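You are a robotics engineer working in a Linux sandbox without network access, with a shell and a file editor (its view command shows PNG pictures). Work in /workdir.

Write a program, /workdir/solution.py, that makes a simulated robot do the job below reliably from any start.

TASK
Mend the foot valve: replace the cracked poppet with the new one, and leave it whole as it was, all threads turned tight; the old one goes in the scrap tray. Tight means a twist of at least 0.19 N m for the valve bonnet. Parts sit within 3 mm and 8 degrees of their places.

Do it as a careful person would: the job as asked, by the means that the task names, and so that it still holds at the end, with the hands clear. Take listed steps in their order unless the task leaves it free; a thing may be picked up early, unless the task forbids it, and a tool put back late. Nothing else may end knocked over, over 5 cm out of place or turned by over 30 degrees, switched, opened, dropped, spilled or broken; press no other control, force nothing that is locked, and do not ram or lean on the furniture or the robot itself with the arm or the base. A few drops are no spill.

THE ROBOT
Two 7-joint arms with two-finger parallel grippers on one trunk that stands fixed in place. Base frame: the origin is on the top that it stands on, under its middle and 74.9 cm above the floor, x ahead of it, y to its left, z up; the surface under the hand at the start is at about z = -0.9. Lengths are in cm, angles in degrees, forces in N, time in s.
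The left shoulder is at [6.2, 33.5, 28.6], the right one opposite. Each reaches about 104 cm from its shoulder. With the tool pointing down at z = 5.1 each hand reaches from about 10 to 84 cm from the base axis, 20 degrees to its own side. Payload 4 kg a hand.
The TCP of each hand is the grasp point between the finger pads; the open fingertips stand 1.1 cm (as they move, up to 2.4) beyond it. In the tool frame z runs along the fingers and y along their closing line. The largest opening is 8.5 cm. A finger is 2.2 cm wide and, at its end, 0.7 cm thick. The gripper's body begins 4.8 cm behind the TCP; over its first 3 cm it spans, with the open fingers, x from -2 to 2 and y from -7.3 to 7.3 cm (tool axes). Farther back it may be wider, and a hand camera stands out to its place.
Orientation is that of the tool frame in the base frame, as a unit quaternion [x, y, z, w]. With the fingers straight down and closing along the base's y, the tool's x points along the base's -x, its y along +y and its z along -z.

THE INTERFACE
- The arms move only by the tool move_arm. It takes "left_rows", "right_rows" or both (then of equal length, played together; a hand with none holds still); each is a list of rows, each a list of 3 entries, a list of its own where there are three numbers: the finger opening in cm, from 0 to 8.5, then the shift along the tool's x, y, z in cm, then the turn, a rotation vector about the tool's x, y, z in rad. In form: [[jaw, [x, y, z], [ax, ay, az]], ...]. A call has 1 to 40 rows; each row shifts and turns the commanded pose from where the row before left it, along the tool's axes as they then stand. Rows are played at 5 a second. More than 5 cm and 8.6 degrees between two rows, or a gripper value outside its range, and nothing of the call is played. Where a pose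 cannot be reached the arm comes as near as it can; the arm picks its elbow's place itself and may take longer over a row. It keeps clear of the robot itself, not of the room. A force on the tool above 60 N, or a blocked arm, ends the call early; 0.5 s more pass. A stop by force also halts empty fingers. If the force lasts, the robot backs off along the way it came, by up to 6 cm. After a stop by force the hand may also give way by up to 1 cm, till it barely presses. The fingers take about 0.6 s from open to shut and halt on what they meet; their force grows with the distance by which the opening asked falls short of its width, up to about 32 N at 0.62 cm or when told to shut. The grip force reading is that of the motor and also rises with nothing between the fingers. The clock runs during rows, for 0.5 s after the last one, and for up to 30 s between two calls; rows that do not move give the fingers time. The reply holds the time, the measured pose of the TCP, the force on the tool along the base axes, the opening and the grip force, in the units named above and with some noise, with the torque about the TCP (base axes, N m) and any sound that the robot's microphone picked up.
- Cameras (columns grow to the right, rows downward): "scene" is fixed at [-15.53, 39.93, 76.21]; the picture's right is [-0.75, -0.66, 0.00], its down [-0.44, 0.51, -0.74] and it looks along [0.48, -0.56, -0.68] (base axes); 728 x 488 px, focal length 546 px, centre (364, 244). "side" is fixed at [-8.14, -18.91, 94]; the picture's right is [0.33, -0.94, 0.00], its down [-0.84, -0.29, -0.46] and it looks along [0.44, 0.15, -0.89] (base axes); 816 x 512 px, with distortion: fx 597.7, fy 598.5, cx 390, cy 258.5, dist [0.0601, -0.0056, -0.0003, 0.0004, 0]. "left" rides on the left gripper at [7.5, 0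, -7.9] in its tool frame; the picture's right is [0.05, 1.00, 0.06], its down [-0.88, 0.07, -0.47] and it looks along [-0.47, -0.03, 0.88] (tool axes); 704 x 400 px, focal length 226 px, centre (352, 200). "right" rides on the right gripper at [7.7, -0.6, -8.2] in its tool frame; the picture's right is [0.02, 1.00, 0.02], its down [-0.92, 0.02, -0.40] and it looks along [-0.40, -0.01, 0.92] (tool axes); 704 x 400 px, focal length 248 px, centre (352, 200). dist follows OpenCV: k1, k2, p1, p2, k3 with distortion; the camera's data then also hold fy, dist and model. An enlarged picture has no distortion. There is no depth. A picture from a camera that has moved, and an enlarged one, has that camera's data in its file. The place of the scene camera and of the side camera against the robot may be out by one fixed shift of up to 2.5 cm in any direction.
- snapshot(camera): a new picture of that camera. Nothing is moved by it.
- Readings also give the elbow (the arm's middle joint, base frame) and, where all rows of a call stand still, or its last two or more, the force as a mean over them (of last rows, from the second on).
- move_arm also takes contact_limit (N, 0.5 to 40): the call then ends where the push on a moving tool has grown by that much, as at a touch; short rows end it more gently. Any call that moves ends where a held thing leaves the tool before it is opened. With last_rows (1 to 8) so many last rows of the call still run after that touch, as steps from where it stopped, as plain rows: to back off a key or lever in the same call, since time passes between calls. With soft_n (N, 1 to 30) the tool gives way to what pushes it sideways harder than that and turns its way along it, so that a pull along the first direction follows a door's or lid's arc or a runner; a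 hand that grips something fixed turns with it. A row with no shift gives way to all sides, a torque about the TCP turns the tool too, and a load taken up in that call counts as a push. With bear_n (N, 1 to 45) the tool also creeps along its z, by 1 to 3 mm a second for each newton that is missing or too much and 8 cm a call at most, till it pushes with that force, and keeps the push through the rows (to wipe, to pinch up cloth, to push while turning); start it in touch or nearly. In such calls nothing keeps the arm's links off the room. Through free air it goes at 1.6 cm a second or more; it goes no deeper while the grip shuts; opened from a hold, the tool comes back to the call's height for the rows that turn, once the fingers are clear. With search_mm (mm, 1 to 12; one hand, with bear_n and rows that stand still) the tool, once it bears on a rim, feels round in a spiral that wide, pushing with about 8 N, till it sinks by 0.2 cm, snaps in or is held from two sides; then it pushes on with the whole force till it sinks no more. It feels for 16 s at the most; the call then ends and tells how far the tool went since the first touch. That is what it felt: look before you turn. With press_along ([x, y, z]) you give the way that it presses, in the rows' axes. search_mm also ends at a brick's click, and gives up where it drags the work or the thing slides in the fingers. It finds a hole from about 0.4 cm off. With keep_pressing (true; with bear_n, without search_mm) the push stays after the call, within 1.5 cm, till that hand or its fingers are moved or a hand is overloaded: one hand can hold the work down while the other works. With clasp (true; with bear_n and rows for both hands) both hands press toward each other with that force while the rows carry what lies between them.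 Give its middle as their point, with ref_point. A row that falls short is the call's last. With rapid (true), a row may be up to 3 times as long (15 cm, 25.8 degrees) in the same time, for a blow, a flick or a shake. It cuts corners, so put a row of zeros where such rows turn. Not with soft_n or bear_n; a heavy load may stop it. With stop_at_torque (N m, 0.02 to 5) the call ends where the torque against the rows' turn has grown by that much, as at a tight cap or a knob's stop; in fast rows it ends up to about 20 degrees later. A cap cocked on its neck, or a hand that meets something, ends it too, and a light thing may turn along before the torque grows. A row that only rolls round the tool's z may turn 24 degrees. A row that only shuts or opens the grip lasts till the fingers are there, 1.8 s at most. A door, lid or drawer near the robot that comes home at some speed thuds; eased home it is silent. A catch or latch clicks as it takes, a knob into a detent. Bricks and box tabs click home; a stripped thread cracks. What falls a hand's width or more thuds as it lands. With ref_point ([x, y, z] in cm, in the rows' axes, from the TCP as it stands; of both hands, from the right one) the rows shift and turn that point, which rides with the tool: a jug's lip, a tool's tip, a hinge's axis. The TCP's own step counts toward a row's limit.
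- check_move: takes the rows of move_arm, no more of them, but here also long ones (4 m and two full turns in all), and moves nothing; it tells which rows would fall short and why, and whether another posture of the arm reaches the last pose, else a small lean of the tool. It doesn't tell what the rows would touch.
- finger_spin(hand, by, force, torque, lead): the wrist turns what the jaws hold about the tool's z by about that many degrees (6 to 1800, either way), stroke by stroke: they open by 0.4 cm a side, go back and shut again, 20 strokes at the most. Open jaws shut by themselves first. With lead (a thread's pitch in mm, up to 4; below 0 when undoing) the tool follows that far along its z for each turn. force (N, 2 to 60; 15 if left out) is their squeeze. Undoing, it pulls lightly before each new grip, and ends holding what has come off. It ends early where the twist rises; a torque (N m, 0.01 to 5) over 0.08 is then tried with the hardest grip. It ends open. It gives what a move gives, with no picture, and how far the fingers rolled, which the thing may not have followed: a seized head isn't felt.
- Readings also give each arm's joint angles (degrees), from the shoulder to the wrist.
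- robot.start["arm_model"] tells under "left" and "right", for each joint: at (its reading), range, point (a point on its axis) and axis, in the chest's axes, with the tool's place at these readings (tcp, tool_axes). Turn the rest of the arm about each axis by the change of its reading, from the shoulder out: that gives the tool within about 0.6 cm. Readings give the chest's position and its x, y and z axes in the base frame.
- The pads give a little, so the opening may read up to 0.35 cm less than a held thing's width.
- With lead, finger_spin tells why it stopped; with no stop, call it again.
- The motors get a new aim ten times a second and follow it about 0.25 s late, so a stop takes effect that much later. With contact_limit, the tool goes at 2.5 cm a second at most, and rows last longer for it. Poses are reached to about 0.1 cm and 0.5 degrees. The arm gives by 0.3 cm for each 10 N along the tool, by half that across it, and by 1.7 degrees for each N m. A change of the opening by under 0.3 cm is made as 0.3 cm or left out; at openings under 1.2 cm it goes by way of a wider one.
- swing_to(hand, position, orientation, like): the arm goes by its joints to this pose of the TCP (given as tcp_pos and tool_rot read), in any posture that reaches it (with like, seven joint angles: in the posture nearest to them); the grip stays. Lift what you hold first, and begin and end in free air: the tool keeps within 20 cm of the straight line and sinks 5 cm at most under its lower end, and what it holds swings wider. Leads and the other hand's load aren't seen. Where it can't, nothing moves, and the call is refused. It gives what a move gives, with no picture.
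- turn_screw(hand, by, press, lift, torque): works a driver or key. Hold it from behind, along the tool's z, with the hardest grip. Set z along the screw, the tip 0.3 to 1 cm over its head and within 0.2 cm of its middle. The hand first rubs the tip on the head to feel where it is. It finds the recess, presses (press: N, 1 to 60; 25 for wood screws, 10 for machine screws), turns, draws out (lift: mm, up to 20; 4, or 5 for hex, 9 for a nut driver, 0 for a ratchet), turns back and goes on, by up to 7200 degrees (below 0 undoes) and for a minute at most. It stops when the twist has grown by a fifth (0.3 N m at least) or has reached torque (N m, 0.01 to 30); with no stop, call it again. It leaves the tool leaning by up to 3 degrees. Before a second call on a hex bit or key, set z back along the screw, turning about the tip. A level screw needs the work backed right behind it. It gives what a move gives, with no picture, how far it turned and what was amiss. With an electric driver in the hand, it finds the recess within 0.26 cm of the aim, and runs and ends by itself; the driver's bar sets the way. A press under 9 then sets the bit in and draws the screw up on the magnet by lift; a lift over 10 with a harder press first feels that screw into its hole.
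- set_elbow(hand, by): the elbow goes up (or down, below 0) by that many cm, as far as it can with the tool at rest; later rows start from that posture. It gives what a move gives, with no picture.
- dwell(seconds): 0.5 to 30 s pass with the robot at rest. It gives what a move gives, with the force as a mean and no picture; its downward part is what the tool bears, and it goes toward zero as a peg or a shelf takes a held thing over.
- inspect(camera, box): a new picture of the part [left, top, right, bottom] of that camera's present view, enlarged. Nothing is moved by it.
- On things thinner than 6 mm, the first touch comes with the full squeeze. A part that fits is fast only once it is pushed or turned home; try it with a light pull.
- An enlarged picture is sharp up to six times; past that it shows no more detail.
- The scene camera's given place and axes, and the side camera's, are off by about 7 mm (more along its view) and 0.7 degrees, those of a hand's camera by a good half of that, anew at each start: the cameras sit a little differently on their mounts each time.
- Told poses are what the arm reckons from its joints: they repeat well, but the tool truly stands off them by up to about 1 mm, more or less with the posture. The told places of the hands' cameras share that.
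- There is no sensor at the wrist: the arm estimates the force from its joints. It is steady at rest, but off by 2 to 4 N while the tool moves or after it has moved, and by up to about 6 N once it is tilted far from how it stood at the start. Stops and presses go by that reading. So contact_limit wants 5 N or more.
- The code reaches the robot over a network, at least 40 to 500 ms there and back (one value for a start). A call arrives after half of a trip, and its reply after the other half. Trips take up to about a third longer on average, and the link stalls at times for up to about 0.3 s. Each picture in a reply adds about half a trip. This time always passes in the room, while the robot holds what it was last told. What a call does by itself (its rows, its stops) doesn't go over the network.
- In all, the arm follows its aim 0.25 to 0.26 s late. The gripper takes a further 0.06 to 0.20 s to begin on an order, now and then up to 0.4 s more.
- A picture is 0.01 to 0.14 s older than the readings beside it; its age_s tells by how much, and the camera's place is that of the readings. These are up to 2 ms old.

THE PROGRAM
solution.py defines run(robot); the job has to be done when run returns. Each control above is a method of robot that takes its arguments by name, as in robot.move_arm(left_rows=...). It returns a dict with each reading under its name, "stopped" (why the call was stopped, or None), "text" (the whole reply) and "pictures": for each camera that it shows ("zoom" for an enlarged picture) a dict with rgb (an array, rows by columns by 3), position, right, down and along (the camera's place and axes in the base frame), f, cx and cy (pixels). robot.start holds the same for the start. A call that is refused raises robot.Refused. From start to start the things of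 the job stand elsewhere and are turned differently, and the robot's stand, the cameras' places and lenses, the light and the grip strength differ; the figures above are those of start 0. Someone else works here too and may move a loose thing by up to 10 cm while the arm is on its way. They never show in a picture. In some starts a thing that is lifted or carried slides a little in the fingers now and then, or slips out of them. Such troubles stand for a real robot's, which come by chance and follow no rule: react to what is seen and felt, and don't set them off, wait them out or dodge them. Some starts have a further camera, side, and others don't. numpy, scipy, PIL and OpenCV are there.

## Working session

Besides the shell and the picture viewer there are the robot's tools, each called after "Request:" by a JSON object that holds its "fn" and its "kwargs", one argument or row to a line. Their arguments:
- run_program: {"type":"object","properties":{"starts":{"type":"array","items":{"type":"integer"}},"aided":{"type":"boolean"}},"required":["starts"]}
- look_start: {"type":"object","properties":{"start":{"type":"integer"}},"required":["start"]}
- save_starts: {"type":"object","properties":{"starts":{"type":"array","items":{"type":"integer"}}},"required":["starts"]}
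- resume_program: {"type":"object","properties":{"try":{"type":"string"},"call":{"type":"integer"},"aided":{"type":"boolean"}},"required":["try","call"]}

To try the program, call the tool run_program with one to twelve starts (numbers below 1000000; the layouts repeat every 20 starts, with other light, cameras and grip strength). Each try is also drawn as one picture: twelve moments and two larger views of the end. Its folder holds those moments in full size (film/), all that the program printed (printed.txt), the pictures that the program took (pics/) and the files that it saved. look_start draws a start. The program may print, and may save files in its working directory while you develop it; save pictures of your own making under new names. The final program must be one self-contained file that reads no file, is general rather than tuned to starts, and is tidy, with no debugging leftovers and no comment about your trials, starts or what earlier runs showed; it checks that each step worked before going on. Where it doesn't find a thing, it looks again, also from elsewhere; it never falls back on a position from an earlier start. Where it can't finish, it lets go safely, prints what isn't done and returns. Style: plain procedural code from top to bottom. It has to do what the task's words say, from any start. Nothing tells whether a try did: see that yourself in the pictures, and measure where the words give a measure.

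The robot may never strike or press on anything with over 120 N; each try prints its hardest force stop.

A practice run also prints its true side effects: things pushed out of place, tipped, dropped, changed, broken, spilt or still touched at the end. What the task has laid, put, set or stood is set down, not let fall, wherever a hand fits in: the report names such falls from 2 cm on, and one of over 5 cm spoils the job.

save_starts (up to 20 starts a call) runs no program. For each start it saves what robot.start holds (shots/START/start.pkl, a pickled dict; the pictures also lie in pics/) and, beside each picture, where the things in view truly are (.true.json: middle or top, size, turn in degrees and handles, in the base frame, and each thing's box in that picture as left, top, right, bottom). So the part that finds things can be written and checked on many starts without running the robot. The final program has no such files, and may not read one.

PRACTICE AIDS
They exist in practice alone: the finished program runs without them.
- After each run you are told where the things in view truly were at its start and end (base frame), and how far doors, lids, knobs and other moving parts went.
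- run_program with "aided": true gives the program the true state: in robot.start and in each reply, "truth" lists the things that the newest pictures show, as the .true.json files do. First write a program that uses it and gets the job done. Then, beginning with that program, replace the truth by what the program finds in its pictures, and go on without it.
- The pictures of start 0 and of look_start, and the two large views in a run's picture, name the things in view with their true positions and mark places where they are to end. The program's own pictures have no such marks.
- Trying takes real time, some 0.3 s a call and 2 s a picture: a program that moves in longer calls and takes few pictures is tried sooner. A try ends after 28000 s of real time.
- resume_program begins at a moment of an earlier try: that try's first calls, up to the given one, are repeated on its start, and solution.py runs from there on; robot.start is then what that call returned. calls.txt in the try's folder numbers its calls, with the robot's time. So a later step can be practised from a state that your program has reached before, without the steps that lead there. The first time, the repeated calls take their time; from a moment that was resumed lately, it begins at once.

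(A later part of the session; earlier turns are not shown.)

```bash
cd /workdir && sed -n 1,420p dev/main.py
```

```text
"""Replace the cracked poppet of a foot valve.

Lengths are in cm and angles in degrees, in the base frame. The frame of a part has z along
its axis, from its foot up. The frame of a hand has z from the fingers up to the wrist and x
toward its camera.
"""
from types import SimpleNamespace as Record

import cv2
import numpy as np
from scipy import ndimage
from scipy.optimize import minimize
from scipy.spatial.transform import Rotation as Rot

UP = np.array([0., 0., 1.])
FLAT = np.array([1., 1., 0.])
FLIP = np.diag([1., -1., -1.])  # between a hand's frame and its tool frame
SIDES = {'left': 1, 'right': -1}
STATIONS = [(37, 27, 36), (26, 14, 38), (44, 8, 42), (26, 48, 38)]  # to look from, for the left hand
HEADINGS = np.arange(-180, 180, 15)
GAP = 1.4  # by which the jaws open wider than the part between them
STROKE = 90  # degrees that the bonnet turns in one grip
PITCH = 0.2
TWIST = 0.3  # N m: well over the 0.19 asked, since the arm only estimates it

# The round parts at their nominal size. outline, rings: (radius, height over the foot) of what a
# camera sees as edges; seat: height of the foot over the bench in the whole valve; width, grip:
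# where the fingertips take it; rests: leans at which it can lie; least: score that counts as seen.
BONNET = Record(
    name='bonnet', seat=4.66, width=2.95, grip=6.8, bore=1.13, rests=(90,), least=0.58,
    outline=[(2.78, 0), (2.7, 4.5), (2.48, 5.3), (2.05, 5.95), (1.53, 6.35), (1.52, 8.9), (1.39, 9.72)],
    rings=[(2.7, 0), (1.52, 6.35), (1.39, 9.72), (1.13, 9.73)])
GUIDE = Record(
    name='stem guide', seat=8.86, width=2.05, grip=0.6, bore=0.6, rests=(180,), least=0.66,
    outline=[(2.02, 0), (2.02, 0.48), (1.02, 0.49), (1.02, 1.32)],
    rings=[(2.02, 0), (1.74, 0), (0.6, 0), (2.02, 0.48), (1.74, 0.49), (1.02, 1.32), (0.6, 1.32)])
SPRING = Record(
    name='spring', seat=6.36, width=2.0, grip=0.35, bore=0.8, rests=(90,), least=0.48,
    outline=[(0.98, 0), (0.98, 2.5)],
    rings=[(r, z) for r in (0.8, 0.98) for z in (0.04, *np.linspace(0.04, 2.46, 10), 2.46)])
SPACER = Record(
    name='spacer', seat=5.48, width=2.66, grip=0.18, bore=0.6, rests=(90,), least=0.66,
    outline=[(1.33, 0), (1.33, 0.87)],
    rings=[(1.33, 0), (0.6, 0), (1.33, 0.87), (0.6, 0.87)])
NEW = Record(
    name='new poppet', seat=3.38, width=1.12, grip=4.0, bore=0, rests=(48, 103, 180), least=0.55,
    outline=[(0.44, 0), (0.56, 0.2), (0.56, 1.3), (1.72, 1.31), (1.72, 1.72), (1.54, 1.73), (1.54, 2.08),
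             (0.56, 2.09), (0.56, 6.65), (0.44, 6.85)],
    rings=[(0.44, 0), (1.72, 1.31), (1.72, 1.72), (1.54, 2.08), (0.56, 2.09), (0.56, 6.65), (0.44, 6.85)])
OLD = Record(**{**vars(NEW), 'name': 'cracked poppet', 'least': 0.5})
PARTS = (BONNET, GUIDE, SPRING, SPACER, OLD, NEW)

job = Record()  # what has been found out so far


class Mishap(Exception):
    """A step went wrong and can be tried again."""


class Stuck(Exception):
    """The job can't go on."""


# ---------------------------------------------------------------- geometry

def norm(v):
    return np.linalg.norm(v, axis=-1)


def wrap(angle):
    return (angle + 180) % 360 - 180


def bearing(v):
    return np.degrees(np.arctan2(v[..., 1], v[..., 0]))


def frame(heading, lean=0.):
    """The frame whose x points along the heading and whose z leans that way."""
    return Rot.from_euler('ZY', np.stack(np.broadcast_arrays(heading, lean), -1), degrees=True).as_matrix()


def heading_of(turn):
    return wrap(bearing(turn[..., 1]) - 90)


def lean_of(axis):
    return np.degrees(np.arccos(np.clip(axis[2], -1, 1)))


def lattice(*ranges):
    return np.stack(np.meshgrid(*ranges, indexing='ij'), -1)


def at_least(point, level):
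    return point * FLAT + max(point[2], level) * UP


def fingertip(opening):
    """How far the fingertips stand beyond the TCP."""
    return np.sqrt(5.715 ** 2 - (opening / 2 - 0.6) ** 2) - 3.305


def height(part):
    return job.size * part.outline[-1][1]


def radius(part):
    return job.size * max(part.outline)[0]


def underside(part, axis):
    """How far a part with this axis reaches below its foot."""
    return job.size * np.max([r * norm(axis[..., :2]) - z * axis[..., 2] for r, z in part.outline], 0)


def top(part, place):
    return place.foot[2] + underside(part, -place.axis)


def middle(part, place):
    return place.foot + height(part) / 2 * place.axis


def resting(part, spot, axis):
    """The place of a part that rests with its middle over the spot."""
    return Record(foot=spot + underside(part, axis)[..., None] * UP - height(part) / 2 * axis * FLAT, axis=axis)


def resting_axes(part):
    return [UP] + [frame(heading, lean)[:, 2] for lean in part.rests for heading in range(0, 360, 12 if lean < 180 else 360)]


def seated(part):
    """The place of a part in the whole valve."""
    return Record(foot=job.valve + job.size * part.seat * UP, axis=UP)


def in_valve(part, place):
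    off = place.foot - seated(part).foot
    return norm(off[:2]) < 0.6 and abs(off[2]) < (1.3 if part is BONNET else 0.5) and lean_of(place.axis) < 8


def where(part):
    centre = middle(part, part.place)
    if in_valve(part, part.place):
        return 'valve'
    if tray_depth()[cell_of(centre)] > 1.2:
        return 'tray'
    return 'bench' if norm((centre - job.valve)[:2]) > 7 else 'plate'


# ---------------------------------------------------------------- pictures

def project(view, points):
    c = (points - view.pos) @ view.axes.T
    return view.centre + view.f * c[..., :2] / np.maximum(c[..., 2:], 0.1)


def sample(image, uv):
    return cv2.remap(image, uv.astype(np.float32), None, cv2.INTER_LINEAR)


def look(hand, point=None, half=None):
    """A view from a hand's camera: all of it, or enlarged to about half cm round the point."""
    tcp, turn = pose(hand)
    if point is None:
        picture = job.robot.snapshot(camera=hand)['pictures'][hand]
    else:
        whole = job.whole_view[hand]
        point = (point - tcp) @ turn @ whole.turn.T + whole.tcp
        size = np.array(whole.tone.shape[1::-1])
        share = 2 * half * whole.f / max((point - whole.pos) @ whole.axes[2], 1) / size[1]
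        box = size / 2 * np.clip(share, 1 / 6, 1)
        uv = np.clip(project(whole, point), box, size - box)
        picture = job.robot.inspect(camera=hand, box=[round(v) for v in (*uv - box, *uv + box)])['pictures']['zoom']
    axes = np.array([picture[key] for key in ('right', 'down', 'along')])
    return Record(pos=picture['position'] + job.mount_error[hand] @ axes, axes=axes, f=picture['f'],
                  centre=np.array([picture['cx'], picture['cy']]) - 0.5, tcp=tcp, turn=turn, opening=opening(hand),
                  tone=cv2.GaussianBlur(np.log(picture['rgb'].astype(np.float32) + 25), (0, 0), 0.8), fields={})


def in_sight(view, points):
    """Which points lie in the picture and not behind the hand's own fingers."""
    uv = project(view, points)
    seen = ((uv > 5) & (uv < np.array(view.tone.shape[1::-1]) - 6)).all(-1)
    eye, points = (view.pos - view.tcp) @ view.turn, (points - view.tcp) @ view.turn
    for face in (1.15, -1.15):
        t = (eye[0] - face) / np.maximum(eye[0] - points[..., 0], 1e-6)
        hit = eye + t[..., None] * (points - eye)
        up, out = hit[..., 2] + fingertip(view.opening), abs(hit[..., 1]) - view.opening / 2
        seen &= (t > 1) | (up < -0.1) | (out > 1 + 0.8 * up) | ((out < -0.08) & (up < 5))
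    return seen


def normals(view, points, tangents):
    """The normals, in the picture, of pieces of edge."""
    along = project(view, points + 0.01 * tangents) - project(view, points)
    return along[:, ::-1] * [1, -1] / (norm(along)[:, None] + 1e-12)


def edge_field(view, shrink):
    """The direction of the picture's edges as a doubled angle, of length 1 where they are clear."""
    if shrink not in view.fields:
        tone = cv2.resize(view.tone, None, fx=shrink, fy=shrink, interpolation=cv2.INTER_AREA)
        gx, gy = cv2.Sobel(tone, -1, 1, 0) / 8, cv2.Sobel(tone, -1, 0, 1) / 8
        tensor = np.dstack([(gx * gx - gy * gy).sum(2), 2 * (gx * gy).sum(2), (gx * gx + gy * gy).sum(2)])
        tensor = cv2.GaussianBlur(tensor, (0, 0), 0.7)
        view.fields[shrink] = tensor[..., :2] / np.sqrt((tensor[..., 2:] + 1e-9) * (tensor[..., 2:] + 0.1 ** 2))
    return view.fields[shrink]


def agreement(view, points, tangents, step):
    """How well the picture's edges run along a model's, within about step cm (1 at best).

    points holds one row of the model's points for each place that is tried.
    """
    if not len(tangents):
        return np.zeros(len(points))
    central = points[len(points) // 2]
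    shrink = min(1., 2 ** (round(2 * np.log2(2.2 * norm(central[0] - view.pos) / view.f / step)) / 2))
    field = sample(edge_field(view, shrink), (project(view, points) + 0.5) * shrink - 0.5)
    nx, ny = normals(view, central, tangents).T
    return field.reshape(len(points), -1) @ np.column_stack([nx * nx - ny * ny, 2 * nx * ny]).ravel() / len(nx)


def climb(score, count):
    """The nearest peak of a score over so many unknowns, each of the order of 1, and its height."""
    start = np.vstack([np.zeros(count), 0.5 * np.eye(count)])
    peak = minimize(lambda x: 0.002 * x @ x - score(x), start[0], method='Nelder-Mead',
                    options=dict(initial_simplex=start, xatol=0.02, fatol=1e-4))
    return peak.x, score(peak.x)


def mount_error(views):
    """How far a hand's camera sits off its told place, from where it sees the light sides of the pads."""
    borders = [((0.164, 3.6), (0.164, 0.6), 12), ((0.671, 1.5), (0.671, 3.6), 8), ((0.6, 3.73), (0.24, 3.73), 5)]
    models = []
    for view in views:
        points, tangents = [], []
        for side in (-1, 1):
            for *ends, count in borders:
                a, b = np.array([(1.11, side * (view.opening / 2 + y), z - fingertip(view.opening)) for y, z in ends])
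                points += list(np.linspace(a, b, count))
                tangents += [side * (b - a)] * count
        points = view.tcp + points @ view.turn.T
        slope = np.dstack(np.gradient(cv2.GaussianBlur(view.tone.mean(2), (0, 0), 1.5))[::-1])
        slope /= np.hypot(norm(slope), 0.02)[..., None]
        models.append((view, points, normals(view, points, tangents @ view.turn.T), slope))

    def score(errors):
        return np.mean([(sample(slope, project(view, points - (errors @ view.axes)[:, None])) * inward).sum(2)
                        for view, points, inward, slope in models], (0, 2))

    across = np.arange(-1.4, 1.4, 0.04)
    errors = lattice(across, across, np.arange(-2.4, 2.4, 0.1)).reshape(len(across), -1, 3)
    rough = errors.reshape(-1, 3)[np.argmax([score(row) for row in errors])]
    x, match = climb(lambda x: score(rough + 0.05 * x[None])[0], 3)
    return rough + 0.05 * x, match


# ---------------------------------------------------------------- parts in pictures

def edge_pieces(part):
    """Short pieces of the rings (r, z, 0, 0, angle) and of the outline (r, z, dr, dz, side)."""
    pieces = [(r, z, 0, 0, angle) for r, z in part.rings for angle in np.arange(0, 2 * np.pi, 0.12 / r)]
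    for p, q in zip(np.array(part.outline), np.array(part.outline[1:])):
        along = (q - p) / norm(q - p)
        pieces += [(*p + t * along, *along, side) for t in np.arange(0.06, norm(q - p), 0.12) for side in (-1, 1)]
    return np.array(pieces).T


def part_edges(view, part, place, count):
    """Points and tangents spread evenly over what a view shows of a part's rings and outline."""
    r, z, dr, dz, angle = part.pieces
    across = np.cross(place.axis, view.pos - place.foot) + 1e-9
    basis = np.array([np.cross(across, place.axis) / norm(across), across / norm(across), place.axis])
    eye = basis @ (view.pos - place.foot) / job.size
    ring = dz == 0
    grazing = (r + dr * (eye[2] - z) / (dz + ring)) / eye[0]
    angle = np.where(ring, angle, angle * np.arccos(np.clip(grazing, -1, 1)))
    cos, sin = np.cos(angle), np.sin(angle)
    points = np.column_stack([r * cos, r * sin, z])
    tangents = np.column_stack([dr * cos - ring * sin, dr * sin + ring * cos, dz]) @ basis

    rays = points + np.geomspace(0.1, 9, 16)[:, None, None] * (eye - points) / norm(eye - points)[:, None]
    ray_r, ray_z = np.hypot(rays[..., 0], rays[..., 1]), rays[..., 2]
    wall, level = np.array(part.outline).T
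    hidden = (ray_r > part.bore + 0.02) & (ray_r < np.interp(ray_z, level, wall, 0, 0) - 0.02)
    if 0 < part.bore < 1 and in_valve(part, place):
        hidden |= (ray_r < NEW.width / 2) & (ray_z < NEW.seat + NEW.outline[-1][1] - part.seat)
    points = place.foot + job.size * points @ basis
    shown = (ring | (abs(grazing) < 1)) & ~hidden.any(0)
    keep = shown & in_sight(view, points)
    if keep.sum() <= 0.4 * shown.sum():
        return points[:0], tangents[:0]
    run = np.cumsum(keep * norm(project(view, points + 0.01 * tangents) - project(view, points)))
    chosen = np.searchsorted(run, (np.arange(count) + 0.5) / count * run[-1])
    return points[chosen], tangents[chosen]


def search(views, part, guesses, reach, step):
    """Slide each guessed place sideways by up to reach to where it fits best; the best come first."""
    steps = np.arange(-reach, reach + 1e-6, step)
    shifts = lattice(steps, steps, [0.]).reshape(-1, 1, 3)
    found = []
    for guess in guesses:
        score = 0
        for view in views:
            points, tangents = part_edges(view, part, guess, 80)
            score += agreement(view, points + shifts, tangents, step) / len(views)
        found.append(Record(foot=guess.foot + shifts[score.argmax(), 0], axis=guess.axis, score=score.max()))
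    return sorted(found, key=lambda place: -place.score)


def refine(views, part, place, rise=0.05, tilt=0.):
    """Fit a part closely; rise and tilt (rad) tell how unsure its height and its lean are."""
    models = [part_edges(view, part, place, 300) for view in views]
    pivot = middle(part, place)
    sight = (views[0].pos - pivot) / (views[0].pos - pivot)[2]
    shifts = np.array([[0.2, 0, 0], [0, 0.2, 0], rise * sight])
    turns = np.diag([tilt, tilt, 0.08])[[tilt > 0, tilt > 0, abs(place.axis[2]) < 0.99]]

    def moved(x, points, directions):
        turn = Rot.from_rotvec(x[3:] @ turns).as_matrix().T
        return pivot + x[:3] @ shifts + (points - pivot) @ turn, directions @ turn

    x, score = climb(lambda x: np.mean([agreement(view, *moved(x, points[None], tangents), 0.07)
                                        for view, (points, tangents) in zip(views, models)]), 3 + len(turns))
    foot, axis = moved(x, place.foot, place.axis)
    return Record(foot=foot, axis=axis, score=score)


def best_fit(views, part, guess):
    """Fit a part of which neither the height nor the way it lies is known yet."""
    centre = middle(part, guess)
    sight = (views[0].pos - centre) / (views[0].pos - centre)[2]
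    guesses = [Record(foot=centre + rise * sight - height(part) / 2 * axis, axis=axis)
               for axis in resting_axes(part) for rise in (np.arange(-1, 3.1, 0.5) if views[1:] else [0])]
    fits = [refine(views, part, refine(views, part, place, 0.3, 0.08), 0.2, 0.04)
            for place in search(views, part, guesses, 1.8, 0.2)[:3]]
    return max(fits, key=lambda place: place.score)


def apart(part, places, ruled_out):
    """The first three of the places that lie neither on one another nor on a point that is ruled out."""
    chosen, taken = [], list(ruled_out)
    for place in places:
        if len(chosen) < 3 and all(norm(middle(part, place) - point) > 2 for point in taken):
            chosen.append(place)
            taken.append(middle(part, place))
    return chosen


def is_it(view, part, place):
    """Does the part fit well enough? The poppets differ only in colour: the new one's seal is red."""
    if place.score < part.least or part.bore:
        return place.score >= part.least
    turn = frame(bearing(place.axis), lean_of(place.axis))
    outward = np.array([turn @ frame(angle)[:, 0] for angle in range(0, 360, 10)])
    outward = outward[np.argsort(outward @ (place.foot - view.pos))[:12]]
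    seal = place.foot + job.size * (1.7 * outward + 1.55 * place.axis)
    return (np.median(sample(view.tone, project(view, seal[None])) @ [1, -1.25, 0.25]) > 0.35) == (part is NEW)


def look_at(hand, part, place, margin):
    return look(hand, middle(part, place), max(0.4 * height(part), 2) + margin)


def locate(hand, part, guess, reach):
    """The part's place within reach of the guess, from a new close view; None if it isn't there."""
    view = look_at(hand, part, guess, 0.6 + reach / 2)
    place = refine([view], part, search([view], part, [guess], reach, 0.1)[0])
    return place if place.score >= part.least * (0.85 if norm(place.foot - guess.foot) < 0.5 else 1) else None


# ---------------------------------------------------------------- the bench

CELL = 0.5
BENCH = lattice(np.arange(-12, 66, CELL), np.arange(-60, 60, CELL), [0.])[:, :, 0]
IN_FRONT = (abs(BENCH[..., 0] - 22) < 14) & (abs(BENCH[..., 1]) < 40)


def cells_near(point, distance):
    return norm(BENCH - point * FLAT) < distance


def cell_of(points):
    index = np.clip(np.round((points - BENCH[0, 0])[..., :2] / CELL), 0, np.array(BENCH.shape[:2]) - 1).astype(int)
    return index[..., 0], index[..., 1]


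def bare_bench(view):
    """For each cell of the bench: is plain wood all that this view shows there?"""
    cells = BENCH + job.bench * UP
    tone = cv2.GaussianBlur(sample(view.tone, project(view, cells)), (0, 0), 0.6)
    seen = in_sight(view, cells)
    bare = seen & IN_FRONT
    off = tone - np.median(tone[bare], 0)
    bare &= norm(off) < np.percentile(norm(off)[bare], 60)

    def oddness(values):
        return (values @ np.linalg.pinv(np.cov(values[bare].T)) * values).sum(2)

    for _ in range(8):
        weight = cv2.GaussianBlur(bare.astype(np.float32), (0, 0), 7 / CELL)[..., None] + 1e-6
        off = tone - cv2.GaussianBlur(tone * bare[..., None], (0, 0), 7 / CELL) / weight
        bare = seen & (oddness(off) < 10)
    odd = oddness(np.dstack([off, *np.gradient(tone.mean(2))])) > 19
    return seen & ~ndimage.binary_opening(ndimage.binary_closing(odd), np.ones((4, 4)))


def skyline(views):
    """For each cell of the bench, the height up to which no view shows bare wood behind it."""
    masks = [bare_bench(view).astype(np.float32) for view in views]
    heights = np.zeros(BENCH.shape[:2])
    blocked = heights == 0
    for z in np.arange(CELL / 2, 30, CELL):
        for view, mask in zip(views, masks):
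            eye = view.pos - job.bench * UP
```

```bash
cd /workdir && sed -n 420,800p dev/main.py
```

```text
            eye = view.pos - job.bench * UP
            behind = eye + (BENCH + z * UP - eye) * eye[2] / (eye[2] - z)
            blocked &= sample(mask, (behind - BENCH[0, 0])[..., 1::-1] / CELL) < 0.6
        heights += CELL * blocked
    return heights


def fixed_things(views):
    """The heights of the valve's plate, clamps and body and of the robot's own feet."""
    corners = job.size * np.array([[6.75, 4.75, 0.8], [-6.75, 4.75, 0.8], [-6.75, -4.75, 0.8], [6.75, -4.75, 0.8]])
    sides = np.roll(corners, 1, 0) - corners
    points = np.concatenate([corners + t * sides for t in np.linspace(0.05, 0.95, 15)])
    turn = max((frame(heading) for heading in range(0, 180, 2)), key=lambda turn: sum(
        agreement(view, job.valve + points[None] @ turn.T, np.tile(sides, (15, 1)) @ turn.T, 0.6)[0] for view in views))
    x, y, _ = np.moveaxis(abs((BENCH - job.valve) @ turn) / job.size, 2, 0)
    heights = job.size * np.max([1.2 * (x < 6.75) * (y < 4.75), 2.8 * (x < 4.8) * (y < 2), 5.5 * (np.hypot(x, y) < 3.1)], 0)
    heights[(abs(BENCH[..., 0]) < 7) & (abs(BENCH[..., 1]) < 2.5) | cells_near(0 * UP, 5)] = 13
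    heights[cells_near(0 * UP, 2) | cells_near(job.shoulder['left'], 6.5) | cells_near(job.shoulder['right'], 6.5)] = 30
    return heights


def find_tray(views):
    """The cells under the red tray, or None."""
    cells = BENCH + (job.bench + 2.5) * UP
    red = np.full(BENCH.shape[:2], np.nan)
    for view in views:
        redness, seen = sample(view.tone, project(view, cells)) @ [1, -1.25, 0.25], in_sight(view, cells)
        red = np.fmin(red, np.where(seen, redness - np.median(redness[seen & IN_FRONT]), np.nan))
    red = np.nan_to_num(red)
    for share in (0.45, 0.3, 0.6):
        labels, _ = ndimage.label(red > share * ndimage.median_filter(red, 5).max())
        for label in np.argsort(-np.bincount(labels.ravel())[1:])[:3] + 1:
            box = cv2.minAreaRect(np.argwhere(labels == label)[:, ::-1].astype(np.float32))
            if abs(CELL * np.sort(box[1]) - [11, 15]).max() < 2.5:
                return cv2.fillConvexPoly(np.zeros(red.shape), cv2.boxPoints(box).round().astype(int), 1) > 0
    return None


def tray_depth():
    """How far inside the tray's rim each cell lies."""
    return CELL * ndimage.distance_transform_edt(job.tray)


def covered(part, margin=0.):
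    """The heights up to which a part at its place covers the cells."""
    heights = np.zeros(BENCH.shape[:2])
    wall, level = job.size * np.array(part.outline).T
    for z in (*level, *np.arange(0, level[-1], 0.8)):
        r, centre = np.interp(z, level, wall), part.place.foot + z * part.place.axis
        top = centre[2] + r * norm(part.place.axis[:2]) - job.bench
        heights = np.maximum(heights, top * cells_near(centre, r + margin))
    return heights


def measure_room(without=None):
    """Note, for each level over each cell, how far off the nearest thing other than this part is."""
    depth = tray_depth()
    heights = np.max([job.clutter, job.fixed, 3.2 * (depth > 0) * (depth < 1.2)]
                     + [covered(part) for part in PARTS if part is not without and part.place], 0)
    if not np.array_equal(heights, job.heights):
        job.heights = heights
        job.room = CELL * (ndimage.distance_transform_edt(np.arange(0, 38, CELL) >= heights[..., None]) - 0.5)


def room_at(points):
    over = points[..., 2] - job.bench
    level = np.clip(np.round(over / CELL), 0, job.room.shape[2] - 1).astype(int)
    return np.minimum(job.room[(*cell_of(points), level)], over)


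# ---------------------------------------------------------------- choosing poses

def crowding(tcp, turn, width, load=()):
    """How hard pressed for room a hand is in these poses: 1 for each of its parts that just touches something."""
    half = [(0, width / 2 + 0.1, 1.1, 1.1), (0, width / 2 + 0.5, 3, 1.3), (0, 0.3 * width + 2.8, 5.7, 1.6),
            (0, 0.13 * width + 4.4, 8, 2), (8, 4, 12.3, 2.4)]
    balls = half + [(x, -y, z, r) for x, y, z, r in half]
    balls += [(8, 0, 12.3, 2.4), (6, 0, 16, 2.6), (0, 0, 12.5, 4), (0, 0, 19, 4.6), (0, 0, 26, 4.6), (0, 0, 33, 5.5)]
    balls = np.vstack([np.array(balls) - [0, 0, fingertip(width), 0], *load])
    centres = tcp[..., None, :] + balls[:, :3] @ np.swapaxes(turn, -1, -2)
    return np.exp(1.5 * (balls[:, 3] - room_at(centres))).sum(-1)


def stretch(hand, wrist):
    """How near the arm is to being folded up or, once it has risen, stretched out: 10 at the limit."""
    arm = wrist - job.shoulder[hand]
    risen = np.hypot(norm(arm[..., :2]), arm[..., 2] + 12)
    return np.exp((27.5 - norm(arm)) / 1.3) + np.exp(np.minimum(risen - 69, 30) / 1.3)


def strain(hand, tcp, turn, width):
    """What speaks against these poses: little room, the arm's limits, and mishaps in ones like them."""
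    wrist = tcp + 31 * turn[..., 2]
    roll = wrap(heading_of(turn) - bearing(wrist - job.shoulder[hand]))
    cost = crowding(tcp, turn, width) + stretch(hand, wrist) + (roll / 115) ** 4
    for place, way in job.failed[hand]:
        cost += 7 * np.exp(-(norm((tcp - place)[..., :2]) / 4) ** 2 - 2 * ((turn - way) ** 2).sum((-1, -2)))
    return cost


def fuss(hand, heading):
    """What speaks against a change of hands or of heading."""
    return abs(wrap(heading - heading_of(pose(hand)[1]))) / 100 + 2.5 * (job.stance[hand] != 'working')


def strain_holding(hold, tcp, turn):
    """The strain of a pose with this hold; on the bonnet, that of a whole stroke."""
    swept = (-STROKE / 2, 0, STROKE / 2) if hold.part is BONNET and hold.true else (0,)
    return np.max([strain(hold.hand, tcp, frame(angle) @ turn, hold.width + GAP) for angle in swept], 0)


def free_spots(hands, size):
    """The best spots on the bench for a thing of this radius, and what speaks against each."""
    spots, room = (BENCH + job.bench * UP)[::3, ::3].reshape(-1, 3), job.room[::3, ::3, 0].ravel()
    cost = 15 * np.exp((size - room) / 1.3) + 0.07 * norm(spots - job.valve) + ((spots[:, 0] - 24) / 12) ** 4
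    cost += sum(np.minimum(stretch(hand, spots + 34 * UP), limit) for hand, limit in zip(hands, (50, 3)))
    best = np.argsort(cost)[:80]
    return spots[best], cost[best]


def targets(part, hand, goal):
    """Spots to set a part on and what speaks against each; the bench serves as a stop on the way."""
    if goal == 'bench':
        return free_spots([hand], radius(part))
    spots, cost = free_spots([hand, other(hand)], radius(part))
    if goal == 'valve':
        return np.vstack([spots, seated(part).foot]), np.append(cost + 25, 0)
    depth = tray_depth()[::2, ::2]
    inside = BENCH[::2, ::2][depth > 3.2] + (job.bench + 0.4) * UP
    return np.vstack([spots, inside]), np.append(cost + 25, 0.5 * norm(inside - inside.mean(0)))


def best_put(hold, spots, price):
    """The best way to set down what is held: upright, else tipped so far that it topples, else as it lay."""
    puts = []
    price = price + 1e3 * (norm((spots - job.valve)[:, :2]) < 1) * (not hold.true)
    for lean, detour in [(0, 0), (hold.lean, 9)] + [(70, 4), (-70, 4)] * (abs(hold.lean) > 135):
        if abs(wrap(lean + hold.slant)) <= 65.5 and (lean or not detour):
            place, turn = resting(hold.part, spots[:, None], frame(HEADINGS, lean)[..., 2]), frame(HEADINGS, lean + hold.slant)
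            tcp = place.foot - turn @ hold.foot
            cost = detour + price[:, None] + strain_holding(hold, tcp, turn) + abs(wrap(HEADINGS - hold.heading)) / 80
            if lean:
                cost += strain(hold.hand, place.foot + 3 * UP, frame(bearing(-place.axis), -55), hold.width)
            i, j = np.unravel_index(cost.argmin(), cost.shape)
            puts.append(Record(cost=cost[i, j], tcp=tcp[i, j], turn=turn[j], place=Record(foot=place.foot[i, j], axis=place.axis[j])))
    return min(puts, key=lambda put: put.cost)


def hold_on(part, place, hand, heading, hand_lean):
    """How a hand takes a part across its axis. slant: the hand's lean against that axis; foot: the
    part's foot in the hand's frame; true: the hold is exact enough to fit the part into the valve."""
    lean = float(np.degrees(np.arctan2(place.axis @ frame(heading)[:, 0], place.axis[2])))
    turn, slant = frame(heading, hand_lean), wrap(hand_lean - lean)
    across = np.sin(np.radians(slant))
    if abs(lean) < 135:
        width = job.size * part.width
        tips = place.foot + frame(heading, lean) @ [-0.6 * across ** 3, 0, job.size * part.grip + 1.1 * abs(across)]
    else:
        width = 2 * radius(part)
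        tips = place.foot + job.size * (max(part.outline)[1] - 0.2) * place.axis - 0.9 * turn[:, 2]
    floor = place.foot[2] - underside(part, place.axis)
    tcp = tips + fingertip(width) * turn[:, 2] + max(0, floor + 0.18 + 1.1 * abs(turn[2, 0]) - tips[2]) * UP
    return Record(part=part, place=place, hand=hand, heading=heading, hand_lean=hand_lean, lean=lean, slant=slant, width=width,
                  tcp=tcp, turn=turn, foot=(place.foot - tcp) @ turn, true=lean == 0 and (slant == 0 or part is not BONNET))


def holds_on(part, hand):
    """All the ways in which this hand could take the part."""
    places, lean = [part.place], lean_of(part.place.axis)
    if part in (SPRING, SPACER) and lean > 45:  # the same from both ends
        places.append(Record(foot=part.place.foot + height(part) * part.place.axis, axis=-part.place.axis))
    headings = wrap(bearing(part.place.axis) + np.array([0, 180])) if 0 < lean < 180 else HEADINGS
    leans = range(-65, 66, 5) if lean else [0] if part is BONNET and where(part) == 'valve' else range(-30, 31, 15)
    holds = [hold_on(part, place, hand, heading, hand_lean) for place in places for heading in headings for hand_lean in leans]
    return [hold for hold in holds if abs(hold.slant) < 110 or lean > 135]


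def best_hold(part, goal):
    """The hold that serves best for taking the part and setting it down again."""
    measure_room(part)
    options = []
    for hand in SIDES:
        spots = targets(part, hand, goal)
        for hold in holds_on(part, hand):
            taking = strain_holding(hold, hold.tcp, hold.turn)
            if taking < 30:
                slanting = abs(hold.hand_lean) / (4 if hold.lean == 0 else 60)
                options.append((taking + slanting + fuss(hand, hold.heading) + best_put(hold, *spots).cost, hold))
    if not options:
        raise Stuck(f'no hand can get at the {part.name}')
    return min(options, key=lambda option: option[0])[1]


# ---------------------------------------------------------------- moving the hands

def other(hand):
    return 'left' if hand == 'right' else 'right'


def pose(hand):
    return np.array(job.reply[hand + '_tcp_pos']), Rot.from_quat(job.reply[hand + '_tool_rot']).as_matrix() @ FLIP


def opening(hand):
    return job.reply[hand + '_opening']


def steps_through(hand, poses, step, swing):
    """Steps that lead straight from pose to pose; the wrist rolls the way that keeps it off its stops."""
    steps = [pose(hand)]
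    for end in poses:
        places, turns = map(np.array, zip(steps[-1], end))
        outward = bearing(places - job.shoulder[hand])
        headings = outward + wrap(heading_of(turns) - outward)
        leans = Rot.from_matrix(frame(-headings) @ turns).as_rotvec(degrees=True)
        a, b = np.column_stack([places, headings, leans])
        for way in np.linspace(a, b, 2 + int(max(norm((b - a)[:3]) / step, norm((b - a)[3:]) / swing)))[1:]:
            steps.append((way[:3], frame(way[3]) @ Rot.from_rotvec(way[4:], degrees=True).as_matrix()))
    return steps


def rows_through(hand, poses, step, swing):
    steps = [(tcp, turn @ FLIP) for tcp, turn in steps_through(hand, poses, step, swing)]
    return [[job.jaw[hand], ((there - here) @ now).tolist(), Rot.from_matrix(now.T @ then).as_rotvec().tolist()]
            for (here, now), (there, then) in zip(steps, steps[1:])]


def can_go(hand, poses):
    rows = rows_through(hand, poses, 15, 40)
    try:
        return 'every row is in reach' in job.robot.check_move(**{hand + '_rows': rows})['text']
    except job.robot.Refused:
        return False


def play(hand, rows, **limits):
    """Play the rows; True if a touch ended them."""
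    for first in range(0, len(rows), 40):
        job.reply = job.robot.move_arm(**{hand + '_rows': rows[first:first + 40]}, **limits)
        stopped = job.reply['stopped']
        if stopped and 'as much as was asked' in stopped:
            return True
        if stopped:
            raise Mishap(stopped)
    return False


def failure(hand, tcp, turn, why):
    """Note a pose as one to avoid, and give the mishap to raise."""
    job.failed[hand].append((tcp, turn))
    return Mishap(f'the {hand} hand {why}')


def go(hand, *poses, step=3.5, swing=8.):
    play(hand, rows_through(hand, poses, step, swing))
    if norm(pose(hand)[0] - poses[-1][0]) > 1:
        raise failure(hand, *poses[-1], 'fell short')


def settle(hand, tcp, turn):
    """Go to a pose close by, as exactly as the arm can."""
    for _ in range(3):
        if norm(pose(hand)[0] - tcp) > 0.07 or abs(pose(hand)[1] - turn).max() > 0.009:
            go(hand, (tcp, turn), step=0.5)


def feel(hand, tcp, turn, step, force=6):
    """Go toward a pose till something is in the way, and tell how far short the hand stays.

    The force is only an estimate, so a touch counts once it comes again at the same place.
    """
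    short = np.inf
    while play(hand, rows_through(hand, [(tcp, turn)], step, 4), contact_limit=force):
        before, short, step = short, norm(pose(hand)[0] - tcp), min(step, 0.2)
        if before - short < 0.15:
            break
    return norm(pose(hand)[0] - tcp)


def set_jaws(hand, width):
    job.jaw[hand] = float(np.clip(width, 0, 8.5))
    play(hand, [[job.jaw[hand], [0, 0, 0], [0, 0, 0]]])


def swing(hand, tcp, heading, posture):
    """Bring an arm into a posture; where the robot refuses, the arm stays as it is."""
    try:
        job.reply = job.robot.swing_to(hand=hand, position=[float(v) for v in tcp], like=[float(v) for v in posture],
                                       orientation=Rot.from_matrix(frame(heading) @ FLIP).as_quat().tolist())
    except job.robot.Refused as refusal:
        print('Keeping the posture:', refusal)


def home(hand):
    return np.array([38., 30 * SIDES[hand], 42])


def straighten(hand):
    swing(hand, home(hand), 0, [5, 5, 0, 80, 0, 95, -5])


def clear_level():
    """The height of the TCP at which the fingers and their load pass over the open valve."""
    return job.bench + 12.2 * job.size + (norm(job.hold.foot) if job.hold else 2.4)


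def travel(hand, tcp, turn):
    """Rise, go across as low as there is room, straight or round the robot's posts, and feel the way down."""
    measure_room()
    here, now = pose(hand)
    over = at_least(tcp, clear_level())
    load = [[*job.hold.foot, radius(job.hold.part)]] if job.hold else []
    ways = []
    for level in clear_level() + np.array([0, 2, 4, 7, 12, 20]):
        for detour in ([], [(at_least((here + tcp) / 2 * [0, 1, 1] + [32, 0, 0], level), frame(0))]):
            way = [(at_least(here, level), now), *detour, (at_least(tcp, level), turn)]
            steps = [step for step in steps_through(hand, way, 1.5, 10) if step[0][2] > level - 0.1]
            press = crowding(*map(np.array, zip(*steps)), max(job.jaw[hand], opening(hand)), load)
            if press.max() < max(press[0], press[-1]) + 3:
                ways.append((3 * press.max() + 0.08 * level + 0.6 * len(detour), way + [(over, turn)]))
    way = next((way for _, way in sorted(ways, key=lambda way: way[0]) if can_go(hand, way + [(tcp, turn)])), None)
    if way is None:
        job.cramped = True
        raise failure(hand, tcp, turn, 'finds no way')
    go(hand, *way, step=2.5 if job.hold else 3.5)
    if over[2] > tcp[2] and feel(hand, tcp, turn, 0.5, 9) > 0.5:
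        raise failure(hand, tcp, turn, 'met something on its way down')


def make_way(hand, tcp):
    """Take the other arm out of this one's way; it leans away from work close to its foot."""
    idle = other(hand)
    side, base = SIDES[idle], job.shoulder[idle] * FLAT
    if job.stance[idle] == 'working':
        travel(idle, np.array([30., 48 * side, 40]), frame(0))
        job.stance[idle] = 'parked'
    if job.stance[idle] == 'parked' and norm(tcp * FLAT - base) < 19:
        inward = np.clip(-side * bearing(tcp - base), 0, 90)
        swing(idle, base + frame(side * (113 - inward)) @ [28, 0, 35.6], side * (68 - inward), [inward, -30, 70, 100, 30, 100, 0])
        job.stance[idle] = 'leaning'
    if job.stance[hand] == 'leaning':
        straighten(hand)
    job.stance[hand] = 'working'


def stand_at(hand, station):
    if norm(pose(hand)[0] - station) > 1:
        make_way(hand, station)
        job.jaw[hand] = 8.5
        travel(hand, station, frame(0))


def stations_near(point):
    """The places to look from, each with its hand; those that look down on the point come first."""
    stations = [(hand, np.array(station) * [1., side, 1]) for hand, side in SIDES.items() for station in STATIONS]
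    return sorted(stations, key=lambda station: norm((station[1] - point)[:2] - [6, 0]))


# ---------------------------------------------------------------- finding a part

def close_views(part, place):
    """Two views of a part from just over it, from different sides."""
    measure_room()
    tips = middle(part, place) * FLAT + (top(part, place) + 3) * UP
    turns = frame(*lattice(HEADINGS, [0, -20]).reshape(-1, 2).T)
    tcps = tips + fingertip(6) * turns[..., 2]
    costs = {hand: strain(hand, tcps, turns, 6) + fuss(hand, heading_of(turns)) + 3 * turns[:, 2, 0] for hand in SIDES}
    hand = min(SIDES, key=lambda hand: costs[hand].min())
    views = []
    while len(views) < 2 and costs[hand].min() < 20:
        tcp, turn = tcps[costs[hand].argmin()], turns[costs[hand].argmin()]
        make_way(hand, tcp)
        job.jaw[hand] = 6.
        travel(hand, tcp, turn)
        views.append(look_at(hand, part, place, 1.5))
        costs[hand] += np.maximum(0, 85 - abs(wrap(heading_of(turns) - heading_of(turn)))) / 15
    return views


def floor_under(point):
    """The spot of the bench, the plate or the tray under a point."""
```

```bash
cd /workdir && sed -n 800,1190p dev/main.py
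```

```text
    """The spot of the bench, the plate or the tray under a point."""
    cell = cell_of(point)
    return point * FLAT + (job.bench + 0.4 * job.tray[cell] + 0.8 * (job.fixed[cell] > 0)) * UP


def sightings(part):
    """Places where the part seems to be: piece by piece of the bench, from one station after another."""
    if norm((part.last_seen - job.valve)[:2]) < 3:
        yield seated(part)
    ruled_out = [middle(each, each.place) for each in PARTS if each.place and where(each) != 'valve']
    tiles = part.last_seen * FLAT + lattice(np.arange(-54, 55, 18), np.arange(-90, 91, 30), [job.bench]).reshape(-1, 3)
    tiles = sorted((tile for tile in tiles if -12 < tile[0] < 60 and abs(tile[1]) < 66), key=lambda tile: norm(tile - part.last_seen))
    for hand, station in stations_near(part.last_seen):
        waiting = [tile for tile in tiles if norm((station - tile)[:2] - [8, 0]) < 33]
        while waiting:
            tile = waiting.pop(0)
            stand_at(hand, station)
            spots = [floor_under(spot) for spot in tile + lattice([-6, 0, 6], [-12, -6, 0, 6, 12], [0]).reshape(-1, 3)]
            guesses = [resting(part, spot, axis) for spot in spots for axis in resting_axes(part)]
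            guesses = [guess for guess in search([look(hand, tile, 13)], part, guesses, 3, 0.25)
                       if guess.score > 0.5 * part.least and job.clutter[cell_of(middle(part, guess))] < 25]
            for guess in apart(part, guesses, ruled_out):
                stand_at(hand, station)
                view = look_at(hand, part, guess, 1)
                place = best_fit([view], part, guess)
                if is_it(view, part, place):
                    yield place
                    if norm(pose(hand)[0] - station) > 1:  # it may have been moved while the hand came closer
                        waiting.insert(0, floor_under(middle(part, place)))
                    ruled_out.append(middle(part, guess))


def hunt(part):
    """Find a part that isn't where it was, and how it lies."""
    for guess in sightings(part):
        views = close_views(part, guess)
        place = views and best_fit(views, part, guess)
        if place and is_it(views[0], part, place):
            centre, lean = middle(part, place), lean_of(place.axis)
            lean = next((rest for rest in (0, *part.rests) if abs(rest - lean) < 8), lean)
            axis = frame(bearing(place.axis), lean)[:, 2].round(9)
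            part.place = Record(foot=centre - height(part) / 2 * axis, axis=axis)
            if norm(resting(part, floor_under(centre), axis).foot - part.place.foot) < 0.35:
                part.place = resting(part, floor_under(centre), axis)
            return
    raise Stuck(f"the {part.name} can't be found")


# ---------------------------------------------------------------- handling the parts

def lose(part, point):
    part.place, part.last_seen, job.hold = None, point, None
    return Mishap(f"the {part.name} isn't where it should be")


def is_held(hold):
    return abs(opening(hold.hand) - hold.width) < 0.4


def look_again(hand, part, place):
    """Check from close by that a part is at this place, and note where exactly."""
    part.place = locate(hand, part, place, 1.2)
    if not part.place:
        raise lose(part, middle(part, place))
    if part in (OLD, NEW, SPACER) and where(part) == 'valve':
        job.valve[:2] = (job.valve[:2] + 2 * part.place.foot[:2]) / 3


def just_over(hold, place, tcp):
    """Where the TCP is when the fingertips have risen clear of the part."""
    return tcp * FLAT + (max(top(hold.part, place) + 0.9, place.foot[2] + 3) + 2.5) * UP


def reach_for(part, goal):
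    """Put the open fingers round a part, after a last look at it, and give the hold."""
    hold = best_hold(part, goal)
    hand = hold.hand
    make_way(hand, hold.tcp)
    job.jaw[hand] = float(hold.width + GAP)
    travel(hand, just_over(hold, hold.place, hold.tcp), hold.turn)
    look_again(hand, part, hold.place)
    heading = hold.heading + wrap(bearing(part.place.axis) - bearing(hold.place.axis)) * (0 < abs(hold.lean) < 180)
    hold = hold_on(part, part.place, hand, heading, hold.hand_lean)
    settle(hand, just_over(hold, hold.place, hold.tcp), hold.turn)
    if feel(hand, hold.tcp, hold.turn, 0.35, 7) > 0.35:
        lose(part, middle(part, part.place))
        raise failure(hand, hold.tcp, hold.turn, f"can't get round the {part.name}")
    return hold


def unscrew(hold):
    """Turn the bonnet stroke by stroke, until it follows a light pull."""
    hand, tcp = hold.hand, hold.tcp
    first, last = frame(hold.heading - STROKE / 2), frame(hold.heading + STROKE / 2)
    for _ in range(24):
        go(hand, (tcp, first))
        set_jaws(hand, 0)
        tcp = tcp + PITCH * STROKE / 360 * UP
        go(hand, (tcp, last))
        play(hand, rows_through(hand, [(tcp + 0.9 * UP, pose(hand)[1])], 0.15, 4), contact_limit=12)
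        if pose(hand)[0][2] > tcp[2] + 0.75:
            return
        set_jaws(hand, hold.width + 1)
    raise Stuck("the bonnet doesn't come off")


def pick_up(part, goal):
    hold = reach_for(part, goal)
    hand = hold.hand
    if part is BONNET and where(part) == 'valve':
        unscrew(hold)
    else:
        set_jaws(hand, 0)
        tcp, turn = pose(hand)
        hold.foot = (hold.place.foot - tcp) @ turn * [1, 0, 1]
    if not is_held(hold):
        raise lose(part, middle(part, part.place))
    job.hold, part.place = hold, None
    tcp, turn = hold.tcp * FLAT + pose(hand)[0] * UP, frame(heading_of(pose(hand)[1]), hold.hand_lean)
    if feel(hand, tcp + 3 * UP, turn, 0.5, 14) > 0.5:
        raise lose(part, tcp)
    go(hand, (at_least(tcp + 3 * UP, clear_level()), turn), step=1.5)


def lower(hold, put):
    """Lower what is held till it bears; True if it has then got to its place."""
    hand, part = hold.hand, hold.part
    fitting = in_valve(part, put.place)
    slack = 1 if part is BONNET and fitting else 0.35  # the bonnet comes to rest on its thread
    for nudge in [(0, 0), (1, 0), (-1, 0), (0, 1), (0, -1), (1, 1), (-1, -1), (1, -1), (-1, 1)][:9 if fitting else 1]:
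        tcp = put.tcp + 0.2 * frame(heading_of(put.turn))[:, :2] @ nudge
        settle(hand, tcp * FLAT + pose(hand)[0] * UP, put.turn)
        early = feel(hand, tcp - UP, put.turn, 0.15) - 1
        if not is_held(hold):
            raise lose(part, put.place.foot)
        if early < slack:
            return early > -0.8
        heights = np.arange(0, early + 0.3, 0.06)  # it may have slid down in the fingers
        guesses = [Record(foot=put.place.foot + tcp - put.tcp + up * UP, axis=put.place.axis) for up in heights]
        if early < slack + 1.3 and (search([look_at(hand, part, guesses[0], 1)], part, guesses, 0, 0.08)[0].foot - put.place.foot)[2] < slack:
            return True
        go(hand, (pose(hand)[0] + 0.6 * UP, put.turn))
    return False


def put_down(goal):
    hold = job.hold
    hand, part = hold.hand, hold.part
    measure_room()
    put = best_put(hold, *targets(part, hand, goal))
    make_way(hand, put.tcp)
    travel(hand, put.tcp * FLAT + (clear_level() if part.bore and in_valve(part, put.place) else put.tcp[2] + 3.5) * UP, put.turn)
    if not lower(hold, put):
        hold.true = False
        raise failure(hand, put.tcp, put.turn, f"can't set the {part.name} down there")
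    job.hold, part.place = None, Record(foot=put.place.foot + (pose(hand)[0] - put.tcp) * FLAT, axis=put.place.axis)
    if part is BONNET and where(part) == 'valve':
        part.place.foot += 0.65 * UP
    set_jaws(hand, hold.width + GAP)
    go(hand, (just_over(hold, part.place, pose(hand)[0]), put.turn), step=1)
    look_again(hand, part, part.place)


def back_off():
    """After a mishap: let go of what isn't properly held, rise, and take a better posture if need be."""
    hand = min(SIDES, key=lambda hand: (job.stance[hand] != 'working', pose(hand)[0][2]))
    if job.hold and not is_held(job.hold):
        lose(job.hold.part, pose(hand)[0])
    if not job.hold and job.jaw[hand] == 0:
        set_jaws(hand, max(opening(hand), 2.5) + GAP)
    tcp, turn = pose(hand)
    if tcp[2] < clear_level() - 0.5:
        feel(hand, at_least(tcp, clear_level()), turn, 0.5, 20)
    if job.cramped:
        make_way(hand, home(hand))
        travel(hand, home(hand), frame(0))
        straighten(hand)
        job.cramped = False


def keep_at(step, *details):
    """Take a step again and again, backing off after each mishap, until it reports that it is done."""
    mishaps, shaken = 0, False
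    for _ in range(40):
        try:
            if shaken:
                back_off()
            shaken = False
            if step(*details):
                return
        except (Mishap, job.robot.Refused) as mishap:
            print('Trying again:', mishap)
            mishaps, shaken = mishaps + 1, True
            if mishaps > 12:
                break
    raise Stuck('too many tries have failed')


def bring(part, goal):
    """One step toward having the part in the valve, in the tray or on the bench; True once it is there."""
    if job.hold:
        put_down(goal)
    elif not part.place:
        hunt(part)
    elif where(part) != goal:
        pick_up(part, goal)
    return part.place and where(part) == goal


def tighten():
    """Turn the bonnet until the twist stops it twice running; True if it then sits as low as it did at first."""
    keep_at(bring, BONNET, 'valve')
    hold = reach_for(BONNET, 'valve')
    hand, stops = hold.hand, 0
    tcp = job.valve + (job.size * (BONNET.seat + BONNET.grip) + 0.4 + fingertip(hold.width)) * UP
    for _ in range(24):
        go(hand, (tcp, frame(hold.heading + STROKE / 2)))
        job.reply = job.robot.finger_spin(hand=hand, by=STROKE, force=30, torque=TWIST, lead=10 * PITCH)
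        stops = stops + 1 if 'rose to the torque' in job.reply['text'] else 0
        set_jaws(hand, hold.width + GAP)
        if stops == 2:
            break
    go(hand, (tcp, hold.turn), (just_over(hold, BONNET.place, tcp), hold.turn), step=1)
    BONNET.place = refine(close_views(BONNET, seated(BONNET)), BONNET, seated(BONNET), 0.5)
    if stops == 2 and BONNET.place.foot[2] < seated(BONNET).foot[2] + 0.3:
        return True
    keep_at(bring, BONNET, 'bench')
    return False


# ---------------------------------------------------------------- the job

def take_stock(robot):
    start, level = robot.start, np.zeros(BENCH.shape[:2])
    vars(job).update(
        robot=robot, reply=start, hold=None, cramped=False, size=1., bench=-0.5, valve=0 * UP, whole_view={}, heights=None,
        clutter=level, fixed=level, tray=level > 0, jaw=dict.fromkeys(SIDES, 8.5), stance=dict.fromkeys(SIDES, 'working'),
        mount_error=dict.fromkeys(SIDES, 0 * UP), failed={hand: [] for hand in SIDES},
        shoulder={hand: FLAT * start['arm_model'][hand]['point'][0] + UP * start['arm_model'][hand]['point'][1]
                  + start['chest position'] for hand in SIDES})
    for part in PARTS:
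        part.place, part.pieces = None, edge_pieces(part)


def ready_arms():
    """Bring both arms, high over the bench, into a posture in which the wrists can roll either way."""
    for hand in SIDES:
        tcp, turn = pose(hand)
        play(hand, rows_through(hand, [(tcp * FLAT + 42 * UP, turn)], 3.5, 8))
    for hand in sorted(SIDES, key=lambda hand: -SIDES[hand] * pose(hand)[0][1]):
        tcp, turn = pose(hand)
        play(hand, rows_through(hand, [(np.array([min(tcp[0], 40), tcp[1], 42]), turn)], 3.5, 8))
        straighten(hand)
    return True


def check_camera(hand):
    """Measure how the hand's camera sits, against another background if the pads don't stand out."""
    job.whole_view[hand] = look(hand)
    fits = []
    for station in STATIONS:
        stand_at(hand, np.array(station) * [1., SIDES[hand], 1])
        views = []
        for width in (5, 1.5):
            set_jaws(hand, width)
            tcp, turn = pose(hand)
            views.append(look(hand, tcp + turn @ [1.1, 0, -0.3], 2.4))
        set_jaws(hand, 8.5)
        fits.append(mount_error(views))
        if fits[-1][1] > 0.8:
            break
    job.mount_error[hand] = max(fits, key=lambda fit: fit[1])[0]
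    job.whole_view[hand] = look(hand)
    return True


def overviews(stations):
    views = []
    for hand, station in stations:
        stand_at(hand, station)
        views.append(look(hand))
    return views


def map_bench(views, stations):
    """Look over the bench from some more stations; True if the views then show the valve and the tray."""
    views += overviews([(hand, np.array(station) * [1., side, 1]) for hand, side in SIDES.items() for station in stations])
    spots = lattice(np.arange(2, 51, 6), np.arange(-42, 43, 6), job.bench + np.array([-0.6, 0.6])).reshape(-1, 3)
    bonnet = search(views, BONNET, [Record(foot=spot + BONNET.seat * UP, axis=UP) for spot in spots], 3, 0.5)[0]
    tray = find_tray(views)
    if tray is None or bonnet.score < 0.2:
        return False
    job.valve, job.tray, BONNET.place = bonnet.foot * FLAT + job.bench * UP, tray, bonnet
    job.fixed = fixed_things(views)
    known = (CELL * ndimage.distance_transform_edt((job.fixed == 0) & ~tray) < 3) | (BENCH[..., 0] < 17)
    job.clutter = np.minimum(skyline(views), np.where(known, 0.5, 30))
    return True


def touch_bench():
    """Find the bench's height with the fingertips."""
    measure_room()
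    hand = min(SIDES, key=lambda hand: stretch(hand, job.valve + 42 * UP))
    spot = free_spots([hand], 4)[0][0]
    turn = frame(HEADINGS[np.argmin(strain(hand, spot + 2.6 * UP, frame(HEADINGS), 2) + fuss(hand, HEADINGS))])
    make_way(hand, spot)
    job.jaw[hand] = 2.
    travel(hand, spot + 4.5 * UP, turn)
    if not 0.3 < feel(hand, spot, turn, 0.15) < 4.1:
        raise failure(hand, spot, turn, "doesn't find the bench")
    job.bench = job.valve[2] = pose(hand)[0][2] - fingertip(opening(hand))
    return True


def measure_valve():
    """Find the valve's axis and size from close by, and from them the places of the parts inside."""
    views, fits = close_views(BONNET, seated(BONNET)), []
    for job.size in np.arange(0.9, 1.1, 0.005):
        fits.append((refine(views, BONNET, search(views, BONNET, [seated(BONNET)], 1.5, 0.1)[0], 0), job.size))
    bonnet, job.size = max(fits, key=lambda fit: fit[0].score)
    job.valve[:2] = bonnet.foot[:2]
    for part in (BONNET, GUIDE, SPRING, SPACER, OLD):
        part.place = seated(part)
    return bonnet.score > 0.85 * BONNET.least


def find_new_poppet():
    NEW.last_seen = job.valve - [3, 0, 0]
    hunt(NEW)
    job.clutter = np.where(covered(NEW, 1) > 0, 0, job.clutter)
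    return True


def survey():
    for hand in SIDES:
        keep_at(check_camera, hand)
    views = []
    if not (map_bench(views, STATIONS[:2]) or map_bench(views, STATIONS[2:])):
        raise Stuck("the valve or the scrap tray can't be found")
    for step in (touch_bench, measure_valve, find_new_poppet):
        keep_at(step)


def check_scrap():
    """Look at the tray afresh, as someone may have moved it; True if the cracked poppet is in it."""
    stations = stations_near(BENCH[job.tray].mean(0))
    tray = find_tray(overviews([station for station in stations if station[0] == stations[0][0]][1::-1]))
    job.tray = job.tray if tray is None else tray
    if OLD.place:
        look_again(stations[0][0], OLD, OLD.place)
    if OLD.place and where(OLD) == 'tray':
        return True
    keep_at(bring, OLD, 'tray')
    return False


def hands_clear():
    """Set down what is still held and take both hands up out of the way."""
    if job.hold:
        put_down('bench')
    for hand in SIDES:
        if job.stance[hand] == 'working':
            back_off()
            stand_at(hand, home(hand))
    return True


def run(robot):
    take_stock(robot)
    steps = [('get the arms ready', keep_at, ready_arms), ('find the things', survey)]
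    steps += [(f'take off the {part.name}', keep_at, bring, part, 'bench') for part in (BONNET, GUIDE, SPRING, SPACER)]
    steps += [('scrap the cracked poppet', keep_at, bring, OLD, 'tray')]
    steps += [(f'fit the {part.name}', keep_at, bring, part, 'valve') for part in (NEW, SPACER, SPRING, GUIDE, BONNET)]
    steps += [('tighten the bonnet', keep_at, tighten), ('check the scrap tray', keep_at, check_scrap)]
    try:
        while steps:
            steps[0][1](*steps[0][2:])
            del steps[0]
        print('The valve is mended.')
    except (Stuck, Mishap, robot.Refused) as trouble:
        print(f'Stopping: {trouble}. Not done:', ', '.join(step[0] for step in steps))
    try:
        keep_at(hands_clear)
    except Stuck:
        print("Not done: the hands couldn't be taken clear.")
```

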